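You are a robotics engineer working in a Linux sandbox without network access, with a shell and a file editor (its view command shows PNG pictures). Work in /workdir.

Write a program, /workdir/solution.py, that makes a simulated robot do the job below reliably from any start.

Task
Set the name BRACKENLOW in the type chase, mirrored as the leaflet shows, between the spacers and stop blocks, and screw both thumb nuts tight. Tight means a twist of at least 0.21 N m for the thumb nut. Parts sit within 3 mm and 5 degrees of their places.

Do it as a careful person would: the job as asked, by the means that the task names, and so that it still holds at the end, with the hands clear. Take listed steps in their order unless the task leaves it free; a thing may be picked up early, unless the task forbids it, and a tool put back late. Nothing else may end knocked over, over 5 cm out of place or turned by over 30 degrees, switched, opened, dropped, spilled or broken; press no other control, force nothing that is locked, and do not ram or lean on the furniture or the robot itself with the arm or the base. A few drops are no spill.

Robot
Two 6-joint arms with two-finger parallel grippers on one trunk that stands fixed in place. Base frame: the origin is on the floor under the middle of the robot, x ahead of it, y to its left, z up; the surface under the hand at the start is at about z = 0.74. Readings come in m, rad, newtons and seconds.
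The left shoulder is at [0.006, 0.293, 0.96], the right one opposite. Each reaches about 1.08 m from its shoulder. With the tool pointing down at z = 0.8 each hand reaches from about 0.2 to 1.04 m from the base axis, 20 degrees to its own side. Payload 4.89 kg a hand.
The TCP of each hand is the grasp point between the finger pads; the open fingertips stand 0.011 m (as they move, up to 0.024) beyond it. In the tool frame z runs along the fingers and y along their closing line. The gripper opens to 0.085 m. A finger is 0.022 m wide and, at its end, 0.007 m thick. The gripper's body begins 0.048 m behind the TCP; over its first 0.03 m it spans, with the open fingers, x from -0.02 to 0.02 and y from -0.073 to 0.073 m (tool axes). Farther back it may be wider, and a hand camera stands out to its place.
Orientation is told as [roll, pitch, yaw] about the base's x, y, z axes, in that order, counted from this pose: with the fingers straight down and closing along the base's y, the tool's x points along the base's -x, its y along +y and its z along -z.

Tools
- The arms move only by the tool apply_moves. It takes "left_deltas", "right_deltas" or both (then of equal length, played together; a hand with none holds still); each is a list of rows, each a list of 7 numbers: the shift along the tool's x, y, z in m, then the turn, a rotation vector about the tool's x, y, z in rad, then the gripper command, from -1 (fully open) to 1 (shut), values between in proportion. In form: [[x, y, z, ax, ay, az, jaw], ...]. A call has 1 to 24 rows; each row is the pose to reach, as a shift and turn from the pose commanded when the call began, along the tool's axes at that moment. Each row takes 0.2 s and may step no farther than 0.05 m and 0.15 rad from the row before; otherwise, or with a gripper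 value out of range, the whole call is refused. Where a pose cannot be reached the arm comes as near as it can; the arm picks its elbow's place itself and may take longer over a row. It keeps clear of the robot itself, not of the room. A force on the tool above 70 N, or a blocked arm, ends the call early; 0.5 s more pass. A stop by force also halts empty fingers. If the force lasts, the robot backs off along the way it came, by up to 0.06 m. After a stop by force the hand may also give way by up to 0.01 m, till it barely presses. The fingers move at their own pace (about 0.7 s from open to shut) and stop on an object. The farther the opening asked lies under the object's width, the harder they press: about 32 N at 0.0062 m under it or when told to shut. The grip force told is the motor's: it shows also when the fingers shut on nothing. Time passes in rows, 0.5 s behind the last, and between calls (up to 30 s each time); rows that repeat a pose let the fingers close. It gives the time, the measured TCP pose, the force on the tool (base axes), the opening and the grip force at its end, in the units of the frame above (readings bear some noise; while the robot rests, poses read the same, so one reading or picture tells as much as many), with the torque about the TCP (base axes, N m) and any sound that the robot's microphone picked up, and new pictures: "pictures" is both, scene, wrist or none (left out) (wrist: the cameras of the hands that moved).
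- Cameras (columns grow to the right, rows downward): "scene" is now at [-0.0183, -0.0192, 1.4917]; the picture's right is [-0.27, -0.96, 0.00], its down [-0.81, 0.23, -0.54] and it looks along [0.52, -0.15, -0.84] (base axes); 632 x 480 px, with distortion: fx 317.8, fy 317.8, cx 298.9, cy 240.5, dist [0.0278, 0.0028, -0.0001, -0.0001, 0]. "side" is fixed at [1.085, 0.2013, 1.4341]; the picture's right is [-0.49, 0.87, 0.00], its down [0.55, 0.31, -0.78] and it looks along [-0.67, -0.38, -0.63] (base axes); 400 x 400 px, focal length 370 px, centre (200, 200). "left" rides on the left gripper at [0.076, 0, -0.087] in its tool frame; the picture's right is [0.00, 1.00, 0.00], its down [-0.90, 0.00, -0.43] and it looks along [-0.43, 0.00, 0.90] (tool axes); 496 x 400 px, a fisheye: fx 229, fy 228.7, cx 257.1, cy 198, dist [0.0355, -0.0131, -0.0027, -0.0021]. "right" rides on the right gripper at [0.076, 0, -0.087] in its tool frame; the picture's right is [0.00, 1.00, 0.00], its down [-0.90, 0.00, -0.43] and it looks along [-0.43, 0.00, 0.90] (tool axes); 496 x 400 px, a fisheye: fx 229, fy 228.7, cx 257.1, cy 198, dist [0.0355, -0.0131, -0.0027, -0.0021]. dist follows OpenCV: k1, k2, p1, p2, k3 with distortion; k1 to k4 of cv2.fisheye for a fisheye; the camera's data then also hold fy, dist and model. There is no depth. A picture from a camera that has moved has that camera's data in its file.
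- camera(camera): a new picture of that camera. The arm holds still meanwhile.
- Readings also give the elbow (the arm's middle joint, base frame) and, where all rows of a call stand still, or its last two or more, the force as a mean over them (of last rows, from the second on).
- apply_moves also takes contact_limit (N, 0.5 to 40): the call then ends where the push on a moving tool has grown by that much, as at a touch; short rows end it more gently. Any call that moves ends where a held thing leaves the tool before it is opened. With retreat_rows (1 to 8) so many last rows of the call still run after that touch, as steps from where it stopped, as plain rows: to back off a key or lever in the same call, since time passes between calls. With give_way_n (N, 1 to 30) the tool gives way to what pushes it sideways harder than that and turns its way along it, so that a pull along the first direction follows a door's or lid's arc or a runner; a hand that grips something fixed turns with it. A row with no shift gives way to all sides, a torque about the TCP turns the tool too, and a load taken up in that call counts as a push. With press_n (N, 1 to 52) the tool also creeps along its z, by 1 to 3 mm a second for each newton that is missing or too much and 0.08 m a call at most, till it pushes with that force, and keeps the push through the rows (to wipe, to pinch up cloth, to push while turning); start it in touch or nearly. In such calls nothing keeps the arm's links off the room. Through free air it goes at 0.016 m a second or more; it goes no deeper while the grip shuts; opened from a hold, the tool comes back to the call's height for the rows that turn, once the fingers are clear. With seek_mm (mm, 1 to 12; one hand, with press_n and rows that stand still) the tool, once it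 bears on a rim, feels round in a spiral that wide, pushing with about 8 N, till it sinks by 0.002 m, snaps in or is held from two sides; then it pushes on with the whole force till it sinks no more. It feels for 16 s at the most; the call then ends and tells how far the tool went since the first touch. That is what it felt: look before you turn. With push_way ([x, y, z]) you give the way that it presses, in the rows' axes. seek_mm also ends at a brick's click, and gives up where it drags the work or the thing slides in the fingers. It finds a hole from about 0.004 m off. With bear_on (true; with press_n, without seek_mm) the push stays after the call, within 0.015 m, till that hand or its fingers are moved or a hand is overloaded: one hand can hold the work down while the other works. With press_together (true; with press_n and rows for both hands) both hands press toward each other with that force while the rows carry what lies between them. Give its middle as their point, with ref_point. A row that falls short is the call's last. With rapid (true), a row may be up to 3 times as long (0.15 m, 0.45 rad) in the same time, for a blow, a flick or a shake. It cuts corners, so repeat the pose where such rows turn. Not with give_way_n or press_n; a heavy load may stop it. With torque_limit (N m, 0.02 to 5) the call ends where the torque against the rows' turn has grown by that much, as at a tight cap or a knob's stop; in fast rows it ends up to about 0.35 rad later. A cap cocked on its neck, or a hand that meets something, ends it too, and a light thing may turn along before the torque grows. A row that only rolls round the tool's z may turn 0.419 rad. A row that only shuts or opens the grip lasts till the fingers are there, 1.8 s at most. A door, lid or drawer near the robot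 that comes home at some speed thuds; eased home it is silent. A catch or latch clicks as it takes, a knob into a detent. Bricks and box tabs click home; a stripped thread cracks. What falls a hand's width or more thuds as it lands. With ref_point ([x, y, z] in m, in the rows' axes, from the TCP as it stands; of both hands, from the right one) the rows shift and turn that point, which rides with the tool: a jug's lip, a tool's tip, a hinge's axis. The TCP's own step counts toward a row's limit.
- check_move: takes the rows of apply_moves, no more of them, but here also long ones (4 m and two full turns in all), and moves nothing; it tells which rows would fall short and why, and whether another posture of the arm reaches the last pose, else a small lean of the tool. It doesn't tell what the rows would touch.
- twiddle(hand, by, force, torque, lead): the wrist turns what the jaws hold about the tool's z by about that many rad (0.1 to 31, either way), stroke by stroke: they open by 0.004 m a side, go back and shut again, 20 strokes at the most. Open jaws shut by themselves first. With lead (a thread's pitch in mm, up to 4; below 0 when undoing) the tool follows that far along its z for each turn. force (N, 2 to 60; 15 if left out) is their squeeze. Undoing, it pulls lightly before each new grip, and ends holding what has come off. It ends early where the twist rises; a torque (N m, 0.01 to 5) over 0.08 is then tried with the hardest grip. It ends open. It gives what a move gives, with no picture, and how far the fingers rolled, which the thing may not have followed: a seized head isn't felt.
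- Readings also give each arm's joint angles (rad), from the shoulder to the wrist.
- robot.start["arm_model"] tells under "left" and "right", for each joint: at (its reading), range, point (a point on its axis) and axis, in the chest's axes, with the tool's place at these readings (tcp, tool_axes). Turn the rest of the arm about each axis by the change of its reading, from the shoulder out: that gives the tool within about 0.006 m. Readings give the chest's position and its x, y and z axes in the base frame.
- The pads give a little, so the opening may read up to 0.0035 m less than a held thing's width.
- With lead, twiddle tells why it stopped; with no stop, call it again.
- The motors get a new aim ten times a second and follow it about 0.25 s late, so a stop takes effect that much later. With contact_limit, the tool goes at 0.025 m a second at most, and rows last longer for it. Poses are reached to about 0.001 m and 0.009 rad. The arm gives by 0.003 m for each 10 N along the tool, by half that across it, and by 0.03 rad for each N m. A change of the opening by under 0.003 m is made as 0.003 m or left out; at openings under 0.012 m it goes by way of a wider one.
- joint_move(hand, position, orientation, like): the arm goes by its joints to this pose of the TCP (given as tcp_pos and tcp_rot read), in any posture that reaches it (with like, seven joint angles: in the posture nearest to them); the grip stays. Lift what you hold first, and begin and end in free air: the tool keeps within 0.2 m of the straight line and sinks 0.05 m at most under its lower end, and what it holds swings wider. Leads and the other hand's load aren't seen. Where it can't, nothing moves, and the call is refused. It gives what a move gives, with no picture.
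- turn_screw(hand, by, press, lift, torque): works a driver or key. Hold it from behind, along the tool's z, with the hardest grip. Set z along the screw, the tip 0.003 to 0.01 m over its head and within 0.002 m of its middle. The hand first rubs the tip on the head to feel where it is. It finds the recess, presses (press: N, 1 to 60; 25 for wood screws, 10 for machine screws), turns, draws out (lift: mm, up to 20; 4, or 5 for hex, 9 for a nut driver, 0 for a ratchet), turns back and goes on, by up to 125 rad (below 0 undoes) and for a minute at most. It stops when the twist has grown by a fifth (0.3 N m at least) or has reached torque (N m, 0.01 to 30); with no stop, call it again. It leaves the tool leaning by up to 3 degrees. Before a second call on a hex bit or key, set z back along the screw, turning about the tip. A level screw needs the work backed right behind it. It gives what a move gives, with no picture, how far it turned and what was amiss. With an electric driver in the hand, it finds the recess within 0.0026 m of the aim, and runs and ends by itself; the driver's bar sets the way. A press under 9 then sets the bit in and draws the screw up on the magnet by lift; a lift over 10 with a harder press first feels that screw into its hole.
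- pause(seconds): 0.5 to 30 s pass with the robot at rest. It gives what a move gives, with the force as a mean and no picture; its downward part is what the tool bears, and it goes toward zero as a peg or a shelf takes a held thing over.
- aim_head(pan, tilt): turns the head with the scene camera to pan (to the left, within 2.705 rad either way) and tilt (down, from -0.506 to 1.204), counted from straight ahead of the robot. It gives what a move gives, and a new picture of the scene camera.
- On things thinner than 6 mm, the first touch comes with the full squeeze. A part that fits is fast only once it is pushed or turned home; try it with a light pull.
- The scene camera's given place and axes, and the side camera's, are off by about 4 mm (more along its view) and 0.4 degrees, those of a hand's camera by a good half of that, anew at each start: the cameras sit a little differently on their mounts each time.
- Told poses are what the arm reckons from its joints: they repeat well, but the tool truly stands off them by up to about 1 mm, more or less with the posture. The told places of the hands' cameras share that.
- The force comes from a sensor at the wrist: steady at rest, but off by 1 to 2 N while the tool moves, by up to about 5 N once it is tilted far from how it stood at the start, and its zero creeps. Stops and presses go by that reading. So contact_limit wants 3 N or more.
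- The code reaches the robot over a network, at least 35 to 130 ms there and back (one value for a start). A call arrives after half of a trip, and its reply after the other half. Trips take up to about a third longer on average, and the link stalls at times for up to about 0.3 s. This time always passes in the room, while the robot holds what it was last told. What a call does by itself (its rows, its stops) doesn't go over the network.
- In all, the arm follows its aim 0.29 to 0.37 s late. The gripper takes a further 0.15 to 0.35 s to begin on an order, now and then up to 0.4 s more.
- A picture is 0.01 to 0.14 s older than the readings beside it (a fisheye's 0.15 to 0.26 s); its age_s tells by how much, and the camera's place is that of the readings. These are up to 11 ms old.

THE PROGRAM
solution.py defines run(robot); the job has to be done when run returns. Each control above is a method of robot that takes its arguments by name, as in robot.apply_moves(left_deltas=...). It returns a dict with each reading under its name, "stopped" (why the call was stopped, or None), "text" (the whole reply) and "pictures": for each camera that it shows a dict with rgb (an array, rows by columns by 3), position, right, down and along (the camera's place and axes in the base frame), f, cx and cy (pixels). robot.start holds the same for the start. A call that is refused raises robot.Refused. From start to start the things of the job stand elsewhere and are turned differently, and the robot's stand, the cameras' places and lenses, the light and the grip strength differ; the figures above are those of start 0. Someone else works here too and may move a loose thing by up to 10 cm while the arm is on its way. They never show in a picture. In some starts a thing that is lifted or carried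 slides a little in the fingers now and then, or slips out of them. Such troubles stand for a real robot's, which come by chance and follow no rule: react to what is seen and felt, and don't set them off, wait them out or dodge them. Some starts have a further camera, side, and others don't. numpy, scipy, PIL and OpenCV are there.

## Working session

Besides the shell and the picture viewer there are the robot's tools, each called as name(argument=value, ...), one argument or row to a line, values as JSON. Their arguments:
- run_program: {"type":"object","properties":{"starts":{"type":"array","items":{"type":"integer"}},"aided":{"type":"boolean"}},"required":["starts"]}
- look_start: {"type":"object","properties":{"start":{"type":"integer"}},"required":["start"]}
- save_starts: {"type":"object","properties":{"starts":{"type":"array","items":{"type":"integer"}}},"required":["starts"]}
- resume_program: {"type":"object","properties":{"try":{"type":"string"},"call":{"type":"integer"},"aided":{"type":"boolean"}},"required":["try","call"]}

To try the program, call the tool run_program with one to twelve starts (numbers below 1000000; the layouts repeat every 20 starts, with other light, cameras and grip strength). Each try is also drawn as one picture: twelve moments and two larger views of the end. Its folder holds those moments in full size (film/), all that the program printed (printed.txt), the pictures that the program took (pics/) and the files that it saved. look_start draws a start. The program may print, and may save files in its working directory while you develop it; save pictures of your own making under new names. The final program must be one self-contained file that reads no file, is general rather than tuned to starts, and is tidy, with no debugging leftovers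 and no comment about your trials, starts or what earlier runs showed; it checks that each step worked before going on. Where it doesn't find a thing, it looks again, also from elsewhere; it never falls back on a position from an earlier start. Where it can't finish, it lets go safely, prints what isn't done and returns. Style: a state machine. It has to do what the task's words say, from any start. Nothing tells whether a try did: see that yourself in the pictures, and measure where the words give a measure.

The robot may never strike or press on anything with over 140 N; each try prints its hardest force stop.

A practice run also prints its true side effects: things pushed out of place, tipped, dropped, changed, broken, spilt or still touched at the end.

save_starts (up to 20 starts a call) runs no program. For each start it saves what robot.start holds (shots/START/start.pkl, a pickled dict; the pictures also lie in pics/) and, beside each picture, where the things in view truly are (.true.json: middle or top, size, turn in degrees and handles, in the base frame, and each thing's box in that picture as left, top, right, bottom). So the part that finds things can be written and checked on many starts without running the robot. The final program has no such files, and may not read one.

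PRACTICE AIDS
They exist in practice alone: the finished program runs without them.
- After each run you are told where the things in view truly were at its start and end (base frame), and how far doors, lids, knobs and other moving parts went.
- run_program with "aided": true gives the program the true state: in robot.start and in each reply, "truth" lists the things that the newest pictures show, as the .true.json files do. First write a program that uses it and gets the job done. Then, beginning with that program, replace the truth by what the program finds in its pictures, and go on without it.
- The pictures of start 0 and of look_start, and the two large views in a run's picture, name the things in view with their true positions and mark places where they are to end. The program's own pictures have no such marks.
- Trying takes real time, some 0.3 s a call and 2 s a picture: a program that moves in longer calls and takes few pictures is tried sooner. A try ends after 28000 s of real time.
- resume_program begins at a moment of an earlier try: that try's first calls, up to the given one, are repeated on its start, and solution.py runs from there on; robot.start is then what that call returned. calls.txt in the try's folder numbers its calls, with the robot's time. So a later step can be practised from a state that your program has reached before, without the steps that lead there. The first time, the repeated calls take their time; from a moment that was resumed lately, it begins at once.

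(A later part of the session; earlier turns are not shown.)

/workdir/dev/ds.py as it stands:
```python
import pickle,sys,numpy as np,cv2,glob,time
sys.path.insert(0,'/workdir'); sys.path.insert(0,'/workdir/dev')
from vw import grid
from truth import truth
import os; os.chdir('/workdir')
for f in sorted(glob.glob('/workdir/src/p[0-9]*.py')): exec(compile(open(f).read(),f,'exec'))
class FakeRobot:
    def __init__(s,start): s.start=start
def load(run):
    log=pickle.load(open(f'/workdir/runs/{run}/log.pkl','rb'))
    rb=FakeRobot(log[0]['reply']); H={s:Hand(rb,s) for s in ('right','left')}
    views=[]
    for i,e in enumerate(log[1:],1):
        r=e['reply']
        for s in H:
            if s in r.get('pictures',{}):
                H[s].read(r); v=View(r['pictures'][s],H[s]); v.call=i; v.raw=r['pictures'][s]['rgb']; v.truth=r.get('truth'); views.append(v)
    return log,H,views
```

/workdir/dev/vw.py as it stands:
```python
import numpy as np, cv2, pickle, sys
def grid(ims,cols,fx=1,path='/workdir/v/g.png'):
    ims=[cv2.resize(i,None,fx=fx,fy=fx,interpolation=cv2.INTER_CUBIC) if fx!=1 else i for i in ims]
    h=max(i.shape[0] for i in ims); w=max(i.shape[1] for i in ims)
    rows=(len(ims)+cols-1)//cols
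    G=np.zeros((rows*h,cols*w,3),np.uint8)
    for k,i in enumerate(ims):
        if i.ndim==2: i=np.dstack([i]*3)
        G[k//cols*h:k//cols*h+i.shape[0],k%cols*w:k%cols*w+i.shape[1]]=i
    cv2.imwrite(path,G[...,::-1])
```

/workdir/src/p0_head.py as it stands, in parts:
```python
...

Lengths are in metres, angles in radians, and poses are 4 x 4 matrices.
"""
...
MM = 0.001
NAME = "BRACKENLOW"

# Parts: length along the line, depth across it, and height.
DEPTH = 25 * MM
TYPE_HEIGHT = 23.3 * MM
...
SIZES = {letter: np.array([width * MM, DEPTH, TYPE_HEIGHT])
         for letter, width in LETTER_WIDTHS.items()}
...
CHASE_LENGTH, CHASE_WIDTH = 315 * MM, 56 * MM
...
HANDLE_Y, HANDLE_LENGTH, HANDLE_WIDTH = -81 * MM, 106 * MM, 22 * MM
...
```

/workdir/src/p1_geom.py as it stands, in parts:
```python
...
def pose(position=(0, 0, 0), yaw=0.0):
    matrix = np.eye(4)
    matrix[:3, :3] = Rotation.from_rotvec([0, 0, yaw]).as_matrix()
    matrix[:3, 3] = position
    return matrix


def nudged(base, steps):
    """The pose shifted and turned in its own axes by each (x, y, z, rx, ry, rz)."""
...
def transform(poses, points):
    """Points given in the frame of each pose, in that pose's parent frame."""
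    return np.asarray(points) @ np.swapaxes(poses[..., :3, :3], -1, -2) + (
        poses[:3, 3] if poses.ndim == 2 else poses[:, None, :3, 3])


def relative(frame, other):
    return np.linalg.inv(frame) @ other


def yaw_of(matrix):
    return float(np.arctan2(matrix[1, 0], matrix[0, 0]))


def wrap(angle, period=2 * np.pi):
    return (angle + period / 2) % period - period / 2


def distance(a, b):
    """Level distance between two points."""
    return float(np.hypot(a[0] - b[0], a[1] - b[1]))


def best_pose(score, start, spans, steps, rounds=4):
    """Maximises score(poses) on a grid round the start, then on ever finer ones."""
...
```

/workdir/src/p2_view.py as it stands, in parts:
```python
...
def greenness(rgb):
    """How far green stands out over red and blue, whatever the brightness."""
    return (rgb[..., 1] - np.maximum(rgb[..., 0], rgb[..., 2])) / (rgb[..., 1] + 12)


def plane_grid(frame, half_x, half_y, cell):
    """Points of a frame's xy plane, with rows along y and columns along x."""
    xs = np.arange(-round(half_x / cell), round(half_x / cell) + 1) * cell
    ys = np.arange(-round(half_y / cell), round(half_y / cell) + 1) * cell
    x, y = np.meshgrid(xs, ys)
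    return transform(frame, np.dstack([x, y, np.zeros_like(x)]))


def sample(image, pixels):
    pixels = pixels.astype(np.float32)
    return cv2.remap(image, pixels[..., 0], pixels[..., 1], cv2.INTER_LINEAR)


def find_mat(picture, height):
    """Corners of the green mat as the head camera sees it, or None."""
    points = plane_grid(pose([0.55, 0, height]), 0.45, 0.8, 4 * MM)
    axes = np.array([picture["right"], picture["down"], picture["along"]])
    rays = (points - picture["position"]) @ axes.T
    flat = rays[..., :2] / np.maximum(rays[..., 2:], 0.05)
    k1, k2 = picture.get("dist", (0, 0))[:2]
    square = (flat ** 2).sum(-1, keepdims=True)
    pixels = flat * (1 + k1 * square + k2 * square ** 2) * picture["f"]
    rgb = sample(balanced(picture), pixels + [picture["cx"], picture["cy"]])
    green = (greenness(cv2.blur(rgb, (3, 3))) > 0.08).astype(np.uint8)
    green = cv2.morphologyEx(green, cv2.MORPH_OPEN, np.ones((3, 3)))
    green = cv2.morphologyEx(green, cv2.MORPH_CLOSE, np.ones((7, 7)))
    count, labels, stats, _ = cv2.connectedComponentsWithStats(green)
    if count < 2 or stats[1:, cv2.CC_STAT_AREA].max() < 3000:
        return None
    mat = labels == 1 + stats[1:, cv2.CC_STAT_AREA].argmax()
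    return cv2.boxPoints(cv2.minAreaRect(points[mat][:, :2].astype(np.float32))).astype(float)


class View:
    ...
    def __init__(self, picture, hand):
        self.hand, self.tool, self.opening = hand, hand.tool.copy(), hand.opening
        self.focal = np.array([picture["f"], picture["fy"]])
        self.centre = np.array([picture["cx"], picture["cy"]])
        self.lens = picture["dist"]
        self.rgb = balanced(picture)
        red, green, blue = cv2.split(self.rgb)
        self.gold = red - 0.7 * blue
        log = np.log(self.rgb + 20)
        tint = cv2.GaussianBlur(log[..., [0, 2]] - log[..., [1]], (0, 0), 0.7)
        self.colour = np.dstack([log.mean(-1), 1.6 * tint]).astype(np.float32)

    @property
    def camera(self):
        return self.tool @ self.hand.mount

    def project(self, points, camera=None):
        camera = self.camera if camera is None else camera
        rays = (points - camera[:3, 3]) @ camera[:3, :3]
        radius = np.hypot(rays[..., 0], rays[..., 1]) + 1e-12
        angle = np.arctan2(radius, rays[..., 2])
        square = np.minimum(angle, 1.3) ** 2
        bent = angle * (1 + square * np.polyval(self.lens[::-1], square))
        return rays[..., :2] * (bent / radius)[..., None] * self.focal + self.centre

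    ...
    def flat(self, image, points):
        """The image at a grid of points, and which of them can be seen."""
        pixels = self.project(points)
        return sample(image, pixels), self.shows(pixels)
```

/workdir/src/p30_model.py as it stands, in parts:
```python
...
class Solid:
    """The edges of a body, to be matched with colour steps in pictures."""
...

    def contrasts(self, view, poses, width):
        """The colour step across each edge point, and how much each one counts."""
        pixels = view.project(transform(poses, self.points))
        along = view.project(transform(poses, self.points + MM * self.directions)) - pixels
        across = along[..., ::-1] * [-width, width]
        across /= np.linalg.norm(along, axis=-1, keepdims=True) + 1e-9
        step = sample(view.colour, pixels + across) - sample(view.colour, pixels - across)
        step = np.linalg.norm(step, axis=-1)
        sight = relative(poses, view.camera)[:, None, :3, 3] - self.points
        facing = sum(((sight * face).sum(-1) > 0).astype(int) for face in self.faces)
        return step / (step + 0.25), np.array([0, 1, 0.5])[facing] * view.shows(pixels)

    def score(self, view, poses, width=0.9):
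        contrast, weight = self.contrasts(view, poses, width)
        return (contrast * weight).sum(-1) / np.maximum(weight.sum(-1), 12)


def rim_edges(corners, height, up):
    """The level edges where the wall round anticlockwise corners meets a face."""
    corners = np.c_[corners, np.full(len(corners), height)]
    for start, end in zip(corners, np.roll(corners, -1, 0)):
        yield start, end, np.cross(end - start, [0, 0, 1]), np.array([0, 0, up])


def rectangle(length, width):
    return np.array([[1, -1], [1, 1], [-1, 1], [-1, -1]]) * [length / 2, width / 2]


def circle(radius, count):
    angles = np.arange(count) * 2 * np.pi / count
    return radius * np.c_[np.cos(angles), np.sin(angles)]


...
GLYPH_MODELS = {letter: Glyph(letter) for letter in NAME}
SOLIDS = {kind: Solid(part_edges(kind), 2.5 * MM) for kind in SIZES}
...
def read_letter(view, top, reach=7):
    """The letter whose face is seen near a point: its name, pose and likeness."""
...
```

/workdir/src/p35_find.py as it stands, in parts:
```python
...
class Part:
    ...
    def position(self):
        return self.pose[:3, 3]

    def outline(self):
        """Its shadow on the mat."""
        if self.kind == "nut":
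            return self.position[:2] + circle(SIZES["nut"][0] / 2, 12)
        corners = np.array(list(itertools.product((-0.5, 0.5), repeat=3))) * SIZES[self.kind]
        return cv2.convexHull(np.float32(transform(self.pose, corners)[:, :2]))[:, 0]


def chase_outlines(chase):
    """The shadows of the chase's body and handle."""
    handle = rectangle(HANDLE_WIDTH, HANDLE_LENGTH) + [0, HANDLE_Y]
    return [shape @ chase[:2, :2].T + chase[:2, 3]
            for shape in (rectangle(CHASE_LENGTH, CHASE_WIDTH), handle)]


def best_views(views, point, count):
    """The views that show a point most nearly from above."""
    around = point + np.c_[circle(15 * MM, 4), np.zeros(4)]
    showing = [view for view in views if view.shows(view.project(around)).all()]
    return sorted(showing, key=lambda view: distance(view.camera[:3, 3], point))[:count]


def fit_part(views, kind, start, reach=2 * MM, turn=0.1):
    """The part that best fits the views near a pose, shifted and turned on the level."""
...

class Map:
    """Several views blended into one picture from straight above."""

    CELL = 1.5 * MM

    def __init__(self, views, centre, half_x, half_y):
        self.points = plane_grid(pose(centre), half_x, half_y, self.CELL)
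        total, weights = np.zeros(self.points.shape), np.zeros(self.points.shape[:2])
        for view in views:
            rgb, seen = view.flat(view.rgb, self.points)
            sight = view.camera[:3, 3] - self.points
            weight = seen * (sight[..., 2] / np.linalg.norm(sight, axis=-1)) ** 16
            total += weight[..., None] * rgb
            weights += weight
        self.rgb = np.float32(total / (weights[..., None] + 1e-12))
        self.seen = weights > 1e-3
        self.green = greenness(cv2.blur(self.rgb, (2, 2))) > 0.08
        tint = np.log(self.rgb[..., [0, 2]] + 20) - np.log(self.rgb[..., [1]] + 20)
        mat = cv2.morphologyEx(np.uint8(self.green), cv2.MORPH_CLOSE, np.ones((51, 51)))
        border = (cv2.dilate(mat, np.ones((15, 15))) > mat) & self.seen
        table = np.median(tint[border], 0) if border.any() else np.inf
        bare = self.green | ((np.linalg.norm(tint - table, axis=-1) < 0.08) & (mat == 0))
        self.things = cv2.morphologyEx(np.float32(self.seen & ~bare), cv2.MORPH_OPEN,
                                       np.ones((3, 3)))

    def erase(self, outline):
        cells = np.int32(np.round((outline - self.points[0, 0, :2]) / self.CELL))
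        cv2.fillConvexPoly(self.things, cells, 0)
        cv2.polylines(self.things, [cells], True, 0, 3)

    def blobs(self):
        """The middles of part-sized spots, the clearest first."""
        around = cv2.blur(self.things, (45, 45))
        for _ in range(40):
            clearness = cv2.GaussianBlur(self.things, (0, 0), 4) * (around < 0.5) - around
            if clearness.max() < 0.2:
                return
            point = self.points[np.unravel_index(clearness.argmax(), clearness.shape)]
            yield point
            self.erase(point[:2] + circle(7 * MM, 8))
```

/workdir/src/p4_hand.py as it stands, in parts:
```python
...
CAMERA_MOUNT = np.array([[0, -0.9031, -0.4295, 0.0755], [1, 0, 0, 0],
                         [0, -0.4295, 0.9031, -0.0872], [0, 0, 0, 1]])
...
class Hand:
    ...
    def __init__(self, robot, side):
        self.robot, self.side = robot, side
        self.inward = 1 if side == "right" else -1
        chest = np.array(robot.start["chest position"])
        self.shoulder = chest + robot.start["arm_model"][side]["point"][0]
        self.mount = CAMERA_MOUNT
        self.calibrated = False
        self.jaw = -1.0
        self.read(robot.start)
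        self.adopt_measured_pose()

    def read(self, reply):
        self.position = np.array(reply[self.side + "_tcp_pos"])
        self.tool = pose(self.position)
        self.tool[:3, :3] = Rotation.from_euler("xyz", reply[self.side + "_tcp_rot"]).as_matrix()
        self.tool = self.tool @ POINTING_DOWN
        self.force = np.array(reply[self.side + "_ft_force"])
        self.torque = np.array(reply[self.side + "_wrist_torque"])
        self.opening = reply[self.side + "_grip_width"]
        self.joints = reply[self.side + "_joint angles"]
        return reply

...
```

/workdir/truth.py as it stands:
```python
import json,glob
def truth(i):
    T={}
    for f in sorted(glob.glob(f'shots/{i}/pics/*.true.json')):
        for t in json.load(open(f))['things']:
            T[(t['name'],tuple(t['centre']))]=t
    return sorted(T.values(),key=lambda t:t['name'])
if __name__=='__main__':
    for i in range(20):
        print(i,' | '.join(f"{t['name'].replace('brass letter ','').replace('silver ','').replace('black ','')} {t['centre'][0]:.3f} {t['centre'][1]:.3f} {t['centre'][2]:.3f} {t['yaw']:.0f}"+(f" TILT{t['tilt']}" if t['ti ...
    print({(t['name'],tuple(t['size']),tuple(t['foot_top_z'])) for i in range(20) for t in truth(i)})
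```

```bash
cd /workdir; python - <<'E'
s=open('src/p2_view.py').read()
s=s.replace('''hand.tool.copy(), hand.opening
''','''hand.tool.copy(), hand.opening
        self.mat_height = hand.mat_height
''')
s=s.replace('''        return self.tool @ self.hand.mount
''','''        """The camera's pose, by all that the hand has since learnt about itself."""
        camera = self.tool @ self.hand.mount
        camera[2, 3] += self.mat_height - self.hand.mat_height
        return camera
''')
s=s.replace("def find_mat(picture, height):","def find_mat(picture):").replace("pose([0.55, 0, height])","pose([0.55, 0, TABLE_HEIGHT])")
open('src/p2_view.py','w').write(s)
s=open('src/p0_head.py').read()
s=s.replace('''NAME = "BRACKENLOW"
''','''NAME = "BRACKENLOW"
TABLE_HEIGHT = 0.74
''').replace("Lengths are in metres, angles in radians, and poses are 4 x 4 matrices.","Lengths are in metres and angles in radians.  Poses are 4 x 4 matrices in the base\nframe, but with heights counted from the mat.")
open('src/p0_head.py','w').write(s)
s=open('src/p4_hand.py').read()
s=s.replace('''        self.mount = CAMERA_MOUNT
''','''        self.mount, self.mat_height = CAMERA_MOUNT, TABLE_HEIGHT
''').replace('''np.array(reply[self.side + "_tcp_pos"])''','''reply[self.side + "_tcp_pos"] - np.array([0, 0, self.mat_height])''')
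open('src/p4_hand.py','w').write(s)
s=open('src/p35_find.py').read()
s=s[:s.index('class Map:')]+'''class Map:
    """Several views blended into one picture from straight above."""

    CELL, HEIGHT = 1.5 * MM, 20 * MM

    def __init__(self, views, centre, half_x, half_y):
        self.views, self.frame = views, pose([*centre[:2], self.HEIGHT])
        self.points = plane_grid(self.frame, half_x, half_y, self.CELL)
        total, weights = np.zeros(self.points.shape), np.zeros(self.points.shape[:2])
        for view in views:
            rgb, seen = view.flat(view.rgb, self.points)
            sight = view.camera[:3, 3] - self.points
            weight = seen * (sight[..., 2] / np.linalg.norm(sight, axis=-1)) ** 16
            total += weight[..., None] * rgb
            weights += weight
        self.rgb = np.float32(total / (weights[..., None] + 1e-12))
        self.seen = weights > 1e-3
        green = greenness(cv2.blur(self.rgb, (2, 2))) > 0.08
        mat = cv2.morphologyEx(np.uint8(green), cv2.MORPH_CLOSE, np.ones((51, 51)))
        border = (cv2.dilate(mat, np.ones((15, 15))) > mat) & self.seen
        table = np.median(tint(self.rgb)[border], 0) if border.any() else np.inf
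        on_table = (np.linalg.norm(tint(self.rgb) - table, axis=-1) < 0.08) & (mat == 0)
        self.things = np.float32(~(self.seen & (green | on_table)))
        self.things = cv2.morphologyEx(self.things, cv2.MORPH_OPEN, np.ones((3, 3)))

    def cells(self, points):
        return (points[..., :2] - self.points[0, 0, :2]) / self.CELL

    def erase(self, outline):
        cells = np.int32(np.round(self.cells(outline)))
        cv2.fillConvexPoly(self.things, cells, 0)
        cv2.polylines(self.things, [cells], True, 0, 3)

    def find_chase(self):
        """The chase's pose, or None."""
        body = plane_grid(pose(), 0.15, 0.02, 0.01).reshape(-1, 3)[::2]
        rim = Solid(rim_edges(rectangle(CHASE_LENGTH + 0.02, CHASE_WIDTH + 0.02), 0, 1), 0.015)
        things = cv2.GaussianBlur(self.things, (0, 0), 3)

        def score(poses):
            inside, outside = (sample(things, self.cells(transform(poses, points))).mean(-1)
                               for points in (body, rim.points))
            return inside - outside

        spans = np.maximum(self.points[-1, -1] - self.frame[:3, 3] - 0.05, 0)
        rough, match = best_pose(score, self.frame, [*spans[:2], 0, 0, 0, np.pi / 2],
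                                 [0.016, 0.012, 0, 0, 0, 0.1])
        sides = [pose([*rough[:2, 3], 0], yaw_of(rough) + turn) for turn in (0, np.pi)]
        grip = plane_grid(pose([0, HANDLE_Y - 0.015, 0]), 0.004, 0.024, 0.004)
        redness = [sample(tint(self.rgb)[..., 0], self.cells(transform(side, grip))).mean()
                   for side in sides]
        if match < 0.6 or max(redness) < 0.15:
            return None
        return fit_chase(self.views, sides[np.argmax(redness)], 3 * MM)[0]

    def find_parts(self):
        """All parts that show as spots on the map, the clearest first."""
        parts = []
        around = cv2.blur(self.things, (45, 45))
        for _ in range(30):
            clearness = cv2.GaussianBlur(self.things, (0, 0), 4) * (around < 0.5) - around
            if clearness.max() < 0.2:
                break
            point = self.points[np.unravel_index(clearness.argmax(), clearness.shape)]
            part = identify(best_views(self.views, point, 2), point)
            self.erase(point[:2] + circle(7 * MM, 8))
            if part:
                self.erase(part.outline())
                parts.append(part)
        return parts


def fit_chase(views, start, reach, lengthwise=True):
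    """The chase's pose that best fits the views near a start, and how well it does."""
    def score(poses):
        found = [SOLIDS["chase"].contrasts(view, poses, 0.9) for view in views]
        return sum((contrast * weight).sum(-1) for contrast, weight in found) / sum(
            weight.sum(-1) + 1 for _, weight in found)

    return best_pose(score, start, [reach * lengthwise, reach, 0, 0, 0, reach / 0.2],
                     [MM * lengthwise, 0.75 * MM, 0, 0, 0, 0.005])


def identify(views, point):
    """The part that stands upright on the mat at a point, or None."""
    if not views:
        return None
    letter, start, _ = read_letter(views[0], np.array([*point[:2], TYPE_HEIGHT]))
    fits = [fit_part(views, letter, start)]
    if fits[0].match > 0.78:
        return fits[0]
    fits = [fit_part(views, kind, pose([*point[:2], SIZES[kind][2] / 2]), 6 * MM, np.pi / 2)
            for kind in ("spacer", "block", "nut")]
    return max(fits, key=lambda part: part.match)


def calibrate(hand, views, letters):
    """Corrects the camera's mount till all views agree on the letters; gives the error left."""
    tops = np.array([transform(part.pose, [0, 0, TYPE_HEIGHT / 2]) for part in letters])
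    sightings = []
    for view, (index, letter) in itertools.product(views, enumerate(letters)):
        if best_views([view], tops[index], 1) and distance(view.camera[:3, 3], tops[index]) < 0.13:
            name, start, _ = read_letter(view, tops[index])
            seen = fit_part([view], name, start, MM, 0.06)
            if name == letter.kind and seen.match > 0.85:
                top = transform(seen.pose, [0, 0, TYPE_HEIGHT / 2])
                sightings.append((view, index, view.project(top)))
    if len(sightings) < 2 * len(views):
        return np.inf
    mount = hand.mount

    def errors(unknowns):
        hand.mount = nudged(mount, unknowns[:6] * MM)
        places = tops + np.c_[unknowns[6:].reshape(-1, 2) * MM, np.zeros(len(tops))]
        pixels = [view.project(places[index]) - pixel for view, index, pixel in sightings]
        return np.r_[np.ravel(pixels), 0.04 * unknowns[:3], 0.02 * unknowns[3:]]

    result = least_squares(errors, np.zeros(6 + 2 * len(tops)), loss="soft_l1", f_scale=0.3)
    return float(np.median(np.abs(errors(result.x)[:2 * len(sightings)])))
'''
open('src/p35_find.py','w').write(s)
s=open('src/p2_view.py').read()
s=s.replace('''def plane_grid(''','''def tint(rgb):
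    """Red and blue against green; zero for grey."""
    return np.log(rgb[..., [0, 2]] + 20) - np.log(rgb[..., [1]] + 20)


def plane_grid(''')
s=s.replace('''        log = np.log(self.rgb + 20)
        tint = cv2.GaussianBlur(log[..., [0, 2]] - log[..., [1]], (0, 0), 0.7)
        self.colour = np.dstack([log.mean(-1), 1.6 * tint]).astype(np.float32)
''','''        self.colour = np.dstack([np.log(self.rgb + 20).mean(-1),
                                 1.6 * cv2.GaussianBlur(tint(self.rgb), (0, 0), 0.7)])
''')
s=s.replace('''    def project(self, points, camera=None):
        camera = self.camera if camera is None else camera
''','''    def project(self, points):
        camera = self.camera
''')
s=s.replace('''        red, green, blue = cv2.split(self.rgb)
        self.gold = red - 0.7 * blue
''','''        self.gold = self.rgb[..., 0] - 0.7 * self.rgb[..., 2]
''')
open('src/p2_view.py','w').write(s)
E
cat > dev/t4.py <<'E'
from ds import *
def feats(part,v):
    sz=SIZES[part.kind]
    if part.kind=='spacer': pts=plane_grid(pose([0,0,sz[2]/2]),4*MM,10*MM,2*MM).reshape(-1,3)
    else: pts=np.c_[np.r_[circle(7*MM,12),circle(10*MM,16)],np.full(28,sz[2]/2)]
    c=sample(v.colour,v.project(transform(part.pose,pts))[None])[0]
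    m=np.median(c,0); return f"lum {m[0]-np.log(110):.2f} tint {m[1]:.2f} {m[2]:.2f} sd {np.linalg.norm(c-m,axis=1).mean():.2f}"
for s in (1,3,6,8,13,17):
    log,H,V=load(f'009_start{s}')
    for h in H.values(): h.mat_height=0.7427
    mat=find_mat(log[0]['reply']['pictures']['scene'])
    c=mat.mean(0); t=time.time()
    for it in range(2):
        M=Map(V[:8],c,0.3,0.24); C=M.find_chase(); t1=time.time()
        for o in chase_outlines(C): M.erase(o)
        P=M.find_parts(); t2=time.time()
        if it==0:
            L=[p for p in P if p.kind in NAME]
            for side,vs in (('right',V[:11]),('left',V[11:15])):
                e=calibrate(H[side],vs,L); d=relative(CAMERA_MOUNT,H[side].mount)
                print(s,side,len(L),round(e,3),(d[:3,3]*1e3).round(2),(Rotation.from_matrix(d[:3,:3]).as_rotvec()*1e3).round(1),'t',round(t1-t,1),round(t2-t1,1),round(time.time()-t2,1))
    T=truth(s); ch=[t for t in T if 'chase' in t['name']][0]
    print(' chase',((transform(C,[0,-0.053,0])-ch['centre'])[:2]*1e3).round(1),round(np.degrees(wrap(yaw_of(C)+np.pi-np.radians(ch['yaw']))),2),round(fit_chase(V[:8],C,MM)[1],2))
    E=[]
    for p in P:
        tt=min(T,key=lambda t:distance(t['centre'],p.position)); e=(p.position-tt['centre'])[:2]*1e3
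        if p.kind in NAME: E.append([*e,p.match])
        else: print('  ',p.kind,round(p.match,2),p.position[:2].round(3),e.round(1),' | '.join(feats(p,v) for v in best_views(V[:8],p.position,2)))
    print('  letters',len(E),np.mean(E,0).round(2),np.std(E,0).round(2),np.min(E,0)[2].round(2))
E
cd dev; python t4.py
```

```text
1 right 10 0.142 [ 1.34 -1.21 -0.45] [-2.9 -1.5  1.5] t 0.9 2.9 0.8
1 left 10 0.073 [ 0.24  1.49 -4.33] [-1.7  4.   0.7] t 0.9 2.9 1.4
 chase [0.3 1.1] -0.22 0.63
   nut 0.71 [ 0.638 -0.237] [1.  0.5] lum 0.90 tint -0.06 0.10 sd 0.04 | lum 0.92 tint -0.04 0.09 sd 0.02
   nut 0.59 [ 0.248 -0.294] [-52.3 -40.7] lum -0.09 tint 0.07 -0.11 sd 0.09
   block 0.59 [ 0.3   -0.252] [0.2 0.5] lum -0.78 tint -0.01 0.02 sd 0.15 | lum -1.08 tint 0.03 -0.08 sd 0.08
   block 0.61 [ 0.636 -0.183] [ 0.6 -0.1] lum 0.07 tint -0.06 0.09 sd 0.06 | lum -1.11 tint 0.04 -0.04 sd 0.10
   spacer 0.61 [ 0.474 -0.1  ] [0.6 0.5] lum 0.69 tint -0.03 0.08 sd 0.06 | lum 0.74 tint -0.04 0.06 sd 0.02
   spacer 0.6 [ 0.414 -0.123] [ 0.9 -0.5] lum 0.41 tint 0.02 -0.02 sd 0.03 | lum 0.87 tint -0.06 0.09 sd 0.01
   block 0.26 [ 0.638 -0.405] [   0.6 -167.2] lum 0.72 tint -0.02 0.00 sd 0.03
   spacer 0.51 [ 0.721 -0.221] [84.  16.6] lum 0.02 tint -0.18 0.51 sd 0.13 | lum 0.79 tint -0.04 0.15 sd 0.06
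   spacer 0.33 [ 0.245 -0.363] [ -54.9 -109.5] lum 0.24 tint 0.07 -0.15 sd 0.05
   spacer 0.22 [ 0.649 -0.391] [  11.5 -153.3] lum 0.68 tint -0.01 0.00 sd 0.05
  letters 10 [0.46 0.53 0.95] [0.46 0.27 0.02] 0.9
3 right 10 0.104 [-1.77  0.26 -1.21] [-4.4  5.3 -1.9] t 0.8 2.9 0.7
3 left 10 0.075 [ 0.27 -1.73 -1.2 ] [-1.6 -3.1 -2.4] t 0.8 2.9 1.1
 chase [0.5 0.6] -0.22 0.59
   nut 0.59 [ 0.653 -0.34 ] [ 1.4 -0.2] lum 0.66 tint -0.07 -0.00 sd 0.05 | lum 0.72 tint -0.05 -0.01 sd 0.02
   block 0.53 [ 0.394 -0.33 ] [ 0.9 -0.3] lum -0.29 tint -0.08 0.06 sd 0.10 | lum -0.40 tint -0.04 0.01 sd 0.06
   nut 0.58 [ 0.25  -0.377] [-142.6  -46.9] lum 0.20 tint 0.02 -0.10 sd 0.07
   block 0.53 [ 0.512 -0.344] [0.4 0.6] lum -0.42 tint -0.08 0.06 sd 0.09 | lum -0.55 tint -0.04 0.01 sd 0.09
   spacer 0.61 [ 0.494 -0.196] [ 0.3 -0.2] lum 0.60 tint -0.04 0.02 sd 0.03 | lum 0.66 tint -0.04 -0.01 sd 0.02
   spacer 0.51 [ 0.45  -0.205] [0.4 0.5] lum 0.57 tint -0.03 0.01 sd 0.03 | lum 0.34 tint -0.01 -0.07 sd 0.02
   nut 0.17 [ 0.511 -0.492] [  -0.7 -146.6] lum 0.51 tint -0.19 0.07 sd 0.18
   spacer 0.14 [ 0.544 -0.504] [  32.3 -159. ] lum 0.64 tint -0.04 -0.05 sd 0.01
   spacer 0.44 [ 0.722 -0.321] [70.3 18.6] lum -0.09 tint -0.25 0.53 sd 0.14 | lum 0.62 tint -0.07 0.07 sd 0.05
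   nut 0.2 [ 0.476 -0.498] [ -36.4 -153.1] lum 0.17 tint -0.15 0.05 sd 0.26 | lum 0.47 tint -0.13 0.00 sd 0.18
   spacer 0.38 [ 0.749 -0.319] [97.5 21.1] lum 0.20 tint -0.16 0.31 sd 0.06 | lum 0.48 tint -0.12 0.13 sd 0.06
  letters 10 [0.59 0.3  0.94] [0.39 0.39 0.02] 0.91
6 right 10 0.08 [ 0.23 -0.02  1.06] [-5.8  3.   4.4] t 0.8 3.0 0.6
6 left 10 0.048 [ 1.67  2.07 -0.61] [ 1.3 -0.9 -2.2] t 0.8 3.0 0.9
 chase [-0.7  0.3] -0.51 0.54
   block 0.54 [ 0.333 -0.325] [-0.4  0.3] lum -1.24 tint 0.01 -0.02 sd 0.02 | lum -0.93 tint -0.03 0.01 sd 0.04
   block 0.6 [ 0.529 -0.342] [-0.5 -0.2] lum -0.94 tint -0.03 0.00 sd 0.04 | lum -0.86 tint -0.03 0.03 sd 0.04
   nut 0.57 [ 0.635 -0.327] [ 0.2 -0.4] lum 0.50 tint -0.01 -0.06 sd 0.06 | lum 0.49 tint -0.01 -0.07 sd 0.04
   nut 0.58 [ 0.25  -0.319] [-83.    5.9] lum 0.24 tint 0.02 -0.08 sd 0.09 | lum -0.18 tint 0.06 -0.12 sd 0.01
   spacer 0.45 [ 0.463 -0.144] [-0.2  0.1] lum 0.64 tint -0.02 -0.03 sd 0.02 | lum 0.12 tint 0.02 -0.10 sd 0.04
   spacer 0.54 [ 0.417 -0.111] [0.1 0.2] lum 0.67 tint -0.02 -0.05 sd 0.01 | lum 0.61 tint -0.02 -0.04 sd 0.02
   spacer 0.15 [ 0.769 -0.116] [132.3  11.3] lum 0.62 tint 0.14 -0.32 sd 0.04
   spacer 0.44 [ 0.721 -0.272] [83.3  0.1] lum -0.21 tint -0.34 0.64 sd 0.18 | lum 0.52 tint -0.07 0.08 sd 0.07
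   spacer 0.15 [ 0.756 -0.168] [110.7  42.5] lum 0.68 tint -0.13 0.06 sd 0.14 | lum 0.52 tint 0.13 -0.34 sd 0.03
   block 0.37 [ 0.734 -0.271] [95.8  0.6] lum -0.08 tint -0.32 0.57 sd 0.13 | lum 0.38 tint -0.12 0.16 sd 0.08
  letters 10 [-0.31  0.07  0.93] [0.51 0.24 0.01] 0.9
8 right 0 inf [0. 0. 0.] [-0.  0.  0.] t 0.7 6.4 0.0
8 left 0 inf [0. 0. 0.] [-0.  0.  0.] t 0.7 6.4 0.0
 chase [ 0.5 -6.4] -0.0 0.38
   nut 0.44 [ 0.633 -0.326] [-0.9 -3.1] lum 0.95 tint 0.03 -0.04 sd 0.07 | lum 0.44 tint 0.05 -0.08 sd 0.26
   spacer 0.51 [ 0.35  -0.145] [-2.7 -3.1] lum 0.34 tint 0.19 -0.52 sd 0.53 | lum -0.31 tint 0.18 -0.34 sd 0.33
   spacer 0.5 [ 0.509 -0.201] [-1.2 -5.7] lum 0.14 tint 0.22 -0.64 sd 0.50 | lum 0.32 tint 0.19 -0.65 sd 0.40
   spacer 0.58 [ 0.445 -0.169] [ 1.5 -6.2] lum 0.49 tint 0.20 -0.54 sd 0.50 | lum -0.36 tint 0.30 -0.75 sd 0.47
   spacer 0.54 [ 0.256 -0.27 ] [ 0.6 -4.1] lum 0.51 tint 0.19 -0.53 sd 0.48 | lum -0.43 tint 0.25 -0.77 sd 0.51
   spacer 0.54 [ 0.575 -0.234] [-0.1 -5.8] lum -0.18 tint 0.32 -0.81 sd 0.57 | lum 0.17 tint 0.16 -0.50 sd 0.49
   spacer 0.39 [ 0.346 -0.369] [9.3 2.3] lum -1.06 tint -0.02 0.02 sd 0.06 | lum -1.03 tint -0.01 -0.01 sd 0.10
   spacer 0.51 [ 0.499 -0.142] [-2.8 -5.9] lum 0.49 tint 0.16 -0.37 sd 0.50 | lum 0.27 tint 0.22 -0.62 sd 0.41
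   spacer 0.52 [ 0.627 -0.138] [-4.5 -5.1] lum 0.26 tint 0.20 -0.45 sd 0.48 | lum 0.22 tint 0.19 -0.53 sd 0.41
   spacer 0.45 [ 0.569 -0.339] [-4.2  3.9] lum -0.49 tint -0.11 0.04 sd 0.24 | lum -1.00 tint -0.04 0.01 sd 0.28
   spacer 0.49 [ 0.556 -0.15 ] [-1.  -4.6] lum 0.23 tint 0.20 -0.48 sd 0.42 | lum -0.71 tint 0.19 -0.41 sd 0.47
   spacer 0.52 [ 0.29  -0.186] [-0.5 -5.8] lum 0.00 tint 0.18 -0.44 sd 0.48 | lum 0.28 tint 0.21 -0.68 sd 0.41
   nut 0.42 [ 0.25  -0.385] [-86.6 -14.5] lum 0.17 tint 0.08 -0.10 sd 0.07 | lum -0.23 tint 0.08 -0.13 sd 0.08
   spacer 0.39 [ 0.338 -0.23 ] [ 2.2 -2.3] lum 0.41 tint 0.05 -0.05 sd 0.12 | lum 0.23 tint -0.02 -0.11 sd 0.28
   spacer 0.49 [ 0.644 -0.209] [ 0.8 -5.1] lum -0.47 tint 0.28 -0.69 sd 0.61 | lum 0.16 tint 0.16 -0.54 sd 0.42
   spacer 0.5 [ 0.379 -0.201] [ 0.1 -3.9] lum 0.79 tint 0.04 -0.05 sd 0.04 | lum 0.50 tint -0.10 -0.12 sd 0.31
   block 0.15 [ 0.681 -0.114] [50.1 19.1] lum 0.83 tint -0.12 0.09 sd 0.01 | lum 0.75 tint -0.14 0.06 sd 0.01
   spacer 0.35 [ 0.319 -0.491] [ -18.  -120.1] lum 0.67 tint 0.06 -0.12 sd 0.02
   spacer 0.47 [ 0.583 -0.339] [10.4  4. ] lum -0.34 tint -0.06 0.08 sd 0.14 | lum -0.66 tint -0.12 -0.02 sd 0.23
   spacer 0.38 [ 0.331 -0.38 ] [-6.2 -8.5] lum -1.14 tint -0.01 0.00 sd 0.06 | lum -1.18 tint 0.01 -0.02 sd 0.09
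   spacer 0.2 [ 0.663 -0.413] [ 29.1 -90.4] lum -0.07 tint -0.40 -0.21 sd 0.26 | lum 0.66 tint -0.20 0.13 sd 0.07
   spacer 0.55 [ 0.438 -0.166] [-5.5 -2.6] lum 0.34 tint 0.19 -0.55 sd 0.49 | lum -0.25 tint 0.31 -0.78 sd 0.49
   spacer 0.44 [ 0.576 -0.227] [0.8 1.4] lum -0.32 tint 0.31 -0.79 sd 0.61 | lum 0.21 tint 0.14 -0.49 sd 0.45
numpy/_core/fromnumeric.py:3860: RuntimeWarning: Mean of empty slice.
  return _methods._mean(a, axis=axis, dtype=dtype,
numpy/_core/_methods.py:144: RuntimeWarning: invalid value encountered in scalar divide
  ret = ret.dtype.type(ret / rcount)
numpy/_core/_methods.py:222: RuntimeWarning: Degrees of freedom <= 0 for slice
  ret = _var(a, axis=axis, dtype=dtype, out=out, ddof=ddof,
numpy/_core/_methods.py:180: RuntimeWarning: invalid value encountered in divide
  arrmean = um.true_divide(arrmean, div, out=arrmean,
numpy/_core/_methods.py:214: RuntimeWarning: invalid value encountered in scalar divide
  ret = ret.dtype.type(ret / rcount)
Traceback (most recent call last):
  File "/workdir/dev/t4.py", line 29, in <module>
    print('  letters',len(E),np.mean(E,0).round(2),np.std(E,0).round(2),np.min(E,0)[2].round(2))
                                                                        ~~~~~~^^^^^
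ValueError: zero-size array to reduction operation minimum which has no identity
```

```bash
cd /workdir; python - <<'E'
s=open('src/p35_find.py').read()
a=s.index('    def find_parts(self):'); b=s.index('def fit_chase(')
s=s[:a]+'''    def find_parts(self, kinds):
        """The parts of these kinds that show as spots on the map, the clearest first."""
        parts = []
        around = cv2.blur(self.things, (45, 45))
        for _ in range(30):
            clearness = cv2.GaussianBlur(self.things, (0, 0), 4) * (around < 0.5) - around
            if clearness.max() < 0.2:
                break
            point = self.points[np.unravel_index(clearness.argmax(), clearness.shape)]
            part = identify(best_views(self.views, point, 2), point, kinds)
            self.erase(point[:2] + circle(7 * MM, 8))
            if part:
                self.erase(part.outline())
                parts.append(part)
        return parts


'''+s[b:]
a=s.index('def identify('); b=s.index('def calibrate(')
s=s[:a]+'''def looks_right(part, views):
    """Whether a fitted part matches well and its upper face has the colour of its kind."""
    if part.kind in NAME:
        return part.match > 0.78
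    up = np.abs(part.pose[2, :3]).argmax()
    face = np.insert(np.r_[circle(0.28, 12), circle(0.36, 12)], up,
                     np.sign(part.pose[2, up]) / 2, axis=1)
    points = transform(part.pose, face * SIZES[part.kind])[None]
    colours = np.array([view.flat(view.colour, points)[0][0] for view in views])
    usual = np.median(colours, 1)
    even = np.linalg.norm(colours - usual[:, None], axis=-1).mean() < 0.2
    light = usual[:, 0].mean() - np.log(MAT_COLOUR.mean() + 20)
    shade = light < 0.25 if part.kind == "block" else light > -0.4
    return part.match > 0.44 and even and shade and np.abs(usual[:, 1:]).max() < 0.22


def identify(views, point, kinds):
    """The part of one of these kinds that stands upright on the mat at a point, or None."""
    if not views:
        return None
    letter, start, _ = read_letter(views[0], np.array([*point[:2], TYPE_HEIGHT]))
    part = fit_part(views[:1], letter, start)
    if looks_right(part, views):
        return part
    for kind in ("block", "nut", "spacer"):
        if kind in kinds:
            part = fit_part(views, kind, pose([*point[:2], SIZES[kind][2] / 2]), 6 * MM, np.pi / 2)
            if looks_right(part, views):
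                return part
    return None


'''+s[b:]
s=s.replace("read_letter(view, tops[index])","read_letter(view, tops[index], 13)").replace("poses, 0.9)","poses)")
open('src/p35_find.py','w').write(s)
s=open('src/p30_model.py').read()
s=s.replace("def contrasts(self, view, poses, width):","def contrasts(self, view, poses):").replace("[-width, width]","[-1.2, 1.2]").replace("poses, width=0.9","poses").replace("poses, width)","poses)")
open('src/p30_model.py','w').write(s)
s=open('dev/t4.py').read()
s=s.replace("P=M.find_parts()","P=M.find_parts(SIZES if it else NAME)")
open('dev/t4.py','w').write(s)
E
cd dev; python t4.py
```

```text
1 right 10 0.145 [ 1.36 -1.22 -0.44] [-3.  -1.6  1.4] t 0.8 0.5 1.0
1 left 10 0.077 [ 0.28  1.47 -4.4 ] [-2.   3.8  0.6] t 0.8 0.5 1.7
 chase [0.2 1.1] -0.2 0.68
   nut 0.75 [ 0.638 -0.237] [1.  0.5] lum 0.90 tint -0.06 0.10 sd 0.04 | lum 0.92 tint -0.04 0.09 sd 0.02
   nut 0.63 [ 0.248 -0.294] [-52.2 -40.8] lum -0.09 tint 0.07 -0.11 sd 0.09
   block 0.64 [ 0.3   -0.252] [0.1 0.6] lum -0.78 tint -0.01 0.02 sd 0.15 | lum -1.08 tint 0.03 -0.08 sd 0.08
   block 0.66 [ 0.636 -0.183] [ 0.6 -0.1] lum 0.07 tint -0.06 0.09 sd 0.06 | lum -1.12 tint 0.04 -0.04 sd 0.10
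   spacer 0.65 [ 0.473 -0.1  ] [0.4 0.4] lum 0.69 tint -0.03 0.07 sd 0.06 | lum 0.74 tint -0.04 0.06 sd 0.02
   spacer 0.64 [ 0.414 -0.124] [ 0.8 -0.5] lum 0.41 tint 0.02 -0.02 sd 0.03 | lum 0.87 tint -0.06 0.09 sd 0.01
  letters 10 [0.56 0.55 0.95] [0.4  0.31 0.03] 0.89
3 right 10 0.109 [-1.88  0.23 -1.2 ] [-4.5  5.7 -1.5] t 0.7 0.5 0.9
3 left 10 0.063 [ 0.48 -1.37 -1.05] [ 0.5 -4.3 -3. ] t 0.7 0.5 1.4
 chase [0.5 0.6] -0.19 0.64
   nut 0.65 [ 0.653 -0.34 ] [ 1.4 -0.3] lum 0.66 tint -0.07 -0.00 sd 0.05 | lum 0.72 tint -0.05 -0.01 sd 0.02
   block 0.59 [ 0.394 -0.33 ] [ 1.  -0.4] lum -0.29 tint -0.08 0.06 sd 0.10 | lum -0.40 tint -0.04 0.01 sd 0.06
   nut 0.63 [ 0.25  -0.377] [-142.6  -46.9] lum 0.20 tint 0.02 -0.10 sd 0.07
   block 0.58 [ 0.512 -0.345] [0.4 0.4] lum -0.42 tint -0.09 0.06 sd 0.09 | lum -0.55 tint -0.04 0.01 sd 0.09
   spacer 0.66 [ 0.494 -0.196] [ 0.4 -0.3] lum 0.60 tint -0.04 0.02 sd 0.03 | lum 0.66 tint -0.04 -0.01 sd 0.02
   spacer 0.55 [ 0.45  -0.205] [0.4 0.3] lum 0.57 tint -0.03 0.01 sd 0.03 | lum 0.34 tint -0.01 -0.07 sd 0.02
  letters 10 [0.61 0.32 0.94] [0.41 0.36 0.02] 0.9
6 right 10 0.078 [0.26 0.08 1.09] [-5.2  2.9  4.3] t 0.8 0.5 0.8
6 left 10 0.047 [ 1.6   1.99 -0.49] [ 1.2 -0.5 -2.1] t 0.8 0.5 1.2
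 chase [-0.7  0.2] -0.5 0.6
   block 0.59 [ 0.333 -0.325] [-0.4  0.2] lum -1.23 tint 0.01 -0.02 sd 0.02 | lum -0.93 tint -0.03 0.01 sd 0.05
   block 0.65 [ 0.528 -0.342] [-0.6 -0.2] lum -0.94 tint -0.04 0.00 sd 0.04 | lum -0.86 tint -0.03 0.03 sd 0.04
   nut 0.63 [ 0.635 -0.327] [ 0.3 -0.4] lum 0.50 tint -0.01 -0.06 sd 0.06 | lum 0.49 tint -0.01 -0.07 sd 0.04
   nut 0.63 [ 0.25  -0.319] [-83.1   5.8] lum 0.24 tint 0.02 -0.08 sd 0.09 | lum -0.18 tint 0.06 -0.12 sd 0.01
   spacer 0.49 [ 0.463 -0.144] [-0.2  0.1] lum 0.64 tint -0.02 -0.03 sd 0.01 | lum 0.12 tint 0.02 -0.10 sd 0.04
   spacer 0.59 [ 0.417 -0.111] [0.  0.2] lum 0.67 tint -0.02 -0.05 sd 0.01 | lum 0.61 tint -0.02 -0.04 sd 0.02
  letters 10 [-0.34  0.07  0.93] [0.49 0.21 0.01] 0.91
8 right 10 0.112 [ 1.79  1.81 -8.35] [-4.7  6.7  5.7] t 0.7 0.5 1.2
8 left 10 0.084 [-1.17 -3.31  1.46] [-6.2 -3.3 -0.7] t 0.7 0.5 2.0
 chase [ 0.2 -0.1] 0.05 0.67
   nut 0.69 [ 0.635 -0.323] [0.6 0.2] lum 0.95 tint 0.03 -0.04 sd 0.07 | lum 0.49 tint 0.09 -0.07 sd 0.01
   block 0.61 [ 0.337 -0.371] [-0.  -0.3] lum -1.10 tint -0.00 0.02 sd 0.06 | lum -1.13 tint 0.01 -0.01 sd 0.05
   block 0.57 [ 0.573 -0.344] [-0.4 -0.6] lum -0.44 tint -0.05 0.08 sd 0.10 | lum -0.85 tint -0.03 0.03 sd 0.10
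   nut 0.63 [ 0.248 -0.387] [-89.1 -15.7] lum 0.15 tint 0.08 -0.10 sd 0.06 | lum -0.19 tint 0.09 -0.13 sd 0.04
   spacer 0.72 [ 0.378 -0.198] [-0.8 -0.8] lum 0.79 tint 0.04 -0.04 sd 0.03 | lum 0.77 tint 0.03 -0.07 sd 0.02
   spacer 0.57 [ 0.336 -0.229] [-0.5 -1.3] lum 0.40 tint 0.05 -0.05 sd 0.12 | lum 0.31 tint 0.05 -0.08 sd 0.02
  letters 10 [-0.81 -0.14  0.96] [0.23 0.3  0.01] 0.93
13 right 10 0.101 [1.72 1.89 2.54] [-2.6 -0.4  3.4] t 0.7 0.5 1.0
13 left 10 0.081 [ 1.7  -3.49 -0.04] [-3.6 -1.  -1. ] t 0.7 0.5 1.5
 chase [ 0.6 -0.3] -0.32 0.69
   block 0.61 [ 0.563 -0.264] [ 0.5 -0.7] lum -0.83 tint -0.02 0.02 sd 0.07 | lum -0.96 tint 0.03 -0.02 sd 0.05
   nut 0.64 [ 0.263 -0.279] [-145.3  -25.2] lum 0.10 tint 0.06 -0.09 sd 0.10 | lum -0.08 tint 0.05 -0.12 sd 0.02
   block 0.58 [ 0.408 -0.255] [ 0.3 -0.9] lum -0.65 tint -0.03 0.03 sd 0.10 | lum -0.48 tint -0.01 0.01 sd 0.06
   nut 0.67 [ 0.647 -0.266] [ 0.8 -0.9] lum 0.52 tint 0.02 -0.06 sd 0.08 | lum 0.79 tint 0.04 -0.06 sd 0.02
   spacer 0.61 [ 0.453 -0.101] [ 0.1 -0.4] lum 0.75 tint 0.01 -0.02 sd 0.02 | lum 0.51 tint 0.02 -0.06 sd 0.02
   spacer 0.64 [ 0.42  -0.098] [ 1.  -0.2] lum 0.72 tint 0.00 -0.03 sd 0.04 | lum 0.75 tint 0.02 -0.04 sd 0.02
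  letters 10 [ 0.59 -0.12  0.96] [0.35 0.3  0.02] 0.93
17 right 10 0.086 [0.43 1.53 2.13] [-0.5  3.6 -1.8] t 0.7 0.4 0.9
17 left 10 0.058 [ 1.19 -0.86 -3.1 ] [-5.2  2.4  0.2] t 0.7 0.4 1.5
 chase [-0.   0.2] 0.28 0.67
   nut 0.67 [ 0.642 -0.276] [-0.  -0.2] lum 0.54 tint 0.03 -0.03 sd 0.07 | lum 0.77 tint 0.04 -0.00 sd 0.03
   nut 0.63 [ 0.25  -0.275] [-18.1 -51.1] lum 0.17 tint 0.04 -0.08 sd 0.10 | lum -0.16 tint 0.08 -0.13 sd 0.01
   block 0.61 [ 0.64  -0.223] [-0.9 -0.2] lum -0.10 tint -0.05 0.07 sd 0.08 | lum -1.06 tint 0.02 -0.01 sd 0.03
   block 0.56 [ 0.267 -0.224] [-0.8  0.5] lum -0.35 tint -0.05 0.05 sd 0.09 | lum -1.26 tint 0.02 -0.04 sd 0.03
   spacer 0.63 [ 0.425 -0.104] [-0.7 -0.1] lum 0.63 tint -0.00 0.01 sd 0.04 | lum 0.82 tint 0.01 0.01 sd 0.01
   spacer 0.61 [ 0.463 -0.121] [-0.4  0.1] lum 0.62 tint 0.02 0.01 sd 0.03 | lum 0.45 tint 0.02 -0.05 sd 0.03
  letters 10 [-0.5  -0.1   0.96] [0.36 0.35 0.02] 0.92
```

```bash
cd /workdir
cat > dev/t5.py <<'E'
from ds import *
ims=[]
for s in (1,3,6,8,13,17):
    log,H,V=load(f'009_start{s}')
    for h in H.values(): h.mat_height=0.7427
    c=find_mat(log[0]['reply']['pictures']['scene']).mean(0)
    M=Map(V[:8],c,0.3,0.24); L=M.find_parts(NAME)
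    calibrate(H['right'],V[:11],L)
    L=Map(V[:8],c,0.3,0.24).find_parts(NAME)
    T={t['name'][-1].upper():t for t in truth(s) if 'letter' in t['name']}
    O=[p for p in L if p.kind=='O'][0]; ty=np.radians(T['O']['yaw'])
    out=[]
    for v in best_views(V[:11],O.position,5):
        r=[]
        for k in range(4):
            st=pose(O.position,ty+k*np.pi/2)
            g=GLYPH_MODELS['O']; so=SOLIDS['O']
            P,m=best_pose(lambda p:g.score(v,p),st,[2*MM,2*MM,0,0,0,.2],[.8*MM,.8*MM,0,0,0,.06])
            P2,m2=best_pose(lambda p:g.score(v,p)+0.5*so.score(v,p),st,[2*MM,2*MM,0,0,0,.2],[.8*MM,.8*MM,0,0,0,.06])
            r.append((np.degrees(yaw_of(relative(st,P))),m,np.degrees(yaw_of(relative(st,P2))),m2))
        r=np.array(r); print(s,'yawerr',r[[0,2],0].round(1),r[[0,2],2].round(1),'glyph',r[:,1].round(3),'both',r[:,3].round(3))
        im,_=v.flat(v.rgb,plane_grid(pose([*O.position[:2],TYPE_HEIGHT],ty),.03,.03,.0003)); ims.append(np.uint8(np.clip(im,0,255))[::-1])
grid(ims,10,0.95)
E
cd dev; python t5.py
```

```text
1 yawerr [-8.7 10.3] [ 1.3 -0.9] glyph [0.964 0.927 0.964 0.927] both [1.279 1.227 1.281 1.225]
1 yawerr [-9.2 -8.6] [0.3 0.8] glyph [0.962 0.926 0.96  0.927] both [1.267 1.219 1.263 1.219]
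1 yawerr [4.7 4.4] [-1.  -0.3] glyph [0.964 0.919 0.963 0.92 ] both [1.275 1.214 1.272 1.215]
1 yawerr [6.9 7.6] [-0.4 -0.4] glyph [0.966 0.924 0.965 0.925] both [1.278 1.224 1.275 1.224]
1 yawerr [2.8 4.6] [-0.3 -0. ] glyph [0.972 0.937 0.97  0.937] both [1.288 1.24  1.285 1.239]
3 yawerr [ 9.3 10. ] [0.2 1.4] glyph [0.954 0.919 0.953 0.92 ] both [1.232 1.176 1.231 1.175]
3 yawerr [1.7 1.7] [2.3 1.8] glyph [0.958 0.913 0.959 0.915] both [1.233 1.186 1.235 1.187]
3 yawerr [2.8 0.6] [1.5 1.4] glyph [0.942 0.899 0.942 0.899] both [1.212 1.168 1.213 1.169]
3 yawerr [1.5 1.5] [2.8 2.6] glyph [0.954 0.909 0.955 0.91 ] both [1.225 1.175 1.226 1.175]
3 yawerr [6.8 6.8] [1.7 1.8] glyph [0.958 0.926 0.959 0.925] both [1.234 1.197 1.235 1.196]
6 yawerr [-0.9  0.3] [2.4 2.7] glyph [0.937 0.898 0.934 0.895] both [1.196 1.14  1.194 1.142]
6 yawerr [2.5 2.5] [2.1 2. ] glyph [0.929 0.895 0.929 0.897] both [1.213 1.17  1.213 1.173]
6 yawerr [0.4 1. ] [3.4 2.6] glyph [0.95  0.915 0.951 0.913] both [1.238 1.198 1.239 1.195]
6 yawerr [6.1 7.2] [4.5 4.3] glyph [0.854 0.844 0.853 0.848] both [1.169 1.159 1.165 1.162]
8 yawerr [-2.3 -6.1] [-0.5 -0.2] glyph [0.968 0.927 0.967 0.929] both [1.275 1.227 1.274 1.229]
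8 yawerr [6.7 3.8] [-0.7 -1. ] glyph [0.982 0.939 0.981 0.939] both [1.267 1.216 1.266 1.215]
8 yawerr [2.9 1. ] [-0.1  0.1] glyph [0.979 0.938 0.979 0.936] both [1.272 1.216 1.273 1.214]
8 yawerr [2.9 2.1] [-0.6  2.4] glyph [0.979 0.935 0.977 0.937] both [1.264 1.21  1.259 1.209]
8 yawerr [0.8 0.7] [-0.2  0.3] glyph [0.973 0.931 0.971 0.931] both [1.279 1.233 1.278 1.234]
13 yawerr [-0.3  0.2] [-0.   0.3] glyph [0.984 0.938 0.984 0.94 ] both [1.292 1.244 1.292 1.245]
13 yawerr [6.2 7.1] [1.2 1.2] glyph [0.976 0.934 0.976 0.931] both [1.278 1.219 1.279 1.218]
13 yawerr [-7.5 -7.6] [-0.8 -0. ] glyph [0.973 0.931 0.972 0.931] both [1.27  1.212 1.272 1.213]
13 yawerr [-8.1 -8.5] [0.  0.7] glyph [0.975 0.938 0.975 0.936] both [1.274 1.218 1.275 1.217]
13 yawerr [4.6 4.8] [2.6 2.2] glyph [0.982 0.948 0.981 0.948] both [1.266 1.223 1.266 1.221]
17 yawerr [11.7 11.9] [-4.1 -3.9] glyph [0.959 0.917 0.958 0.919] both [1.247 1.189 1.249 1.191]
17 yawerr [7.6 7.5] [2.6 2.4] glyph [0.965 0.919 0.965 0.921] both [1.261 1.199 1.26  1.198]
17 yawerr [-9.9  7.7] [0.7 1.6] glyph [0.962 0.93  0.96  0.929] both [1.258 1.209 1.259 1.208]
17 yawerr [  6.7 -11.9] [3.7 3. ] glyph [0.962 0.923 0.962 0.923] both [1.252 1.196 1.249 1.194]
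17 yawerr [-0.8 -2.8] [2.  1.9] glyph [0.974 0.939 0.974 0.939] both [1.273 1.227 1.275 1.226]
```

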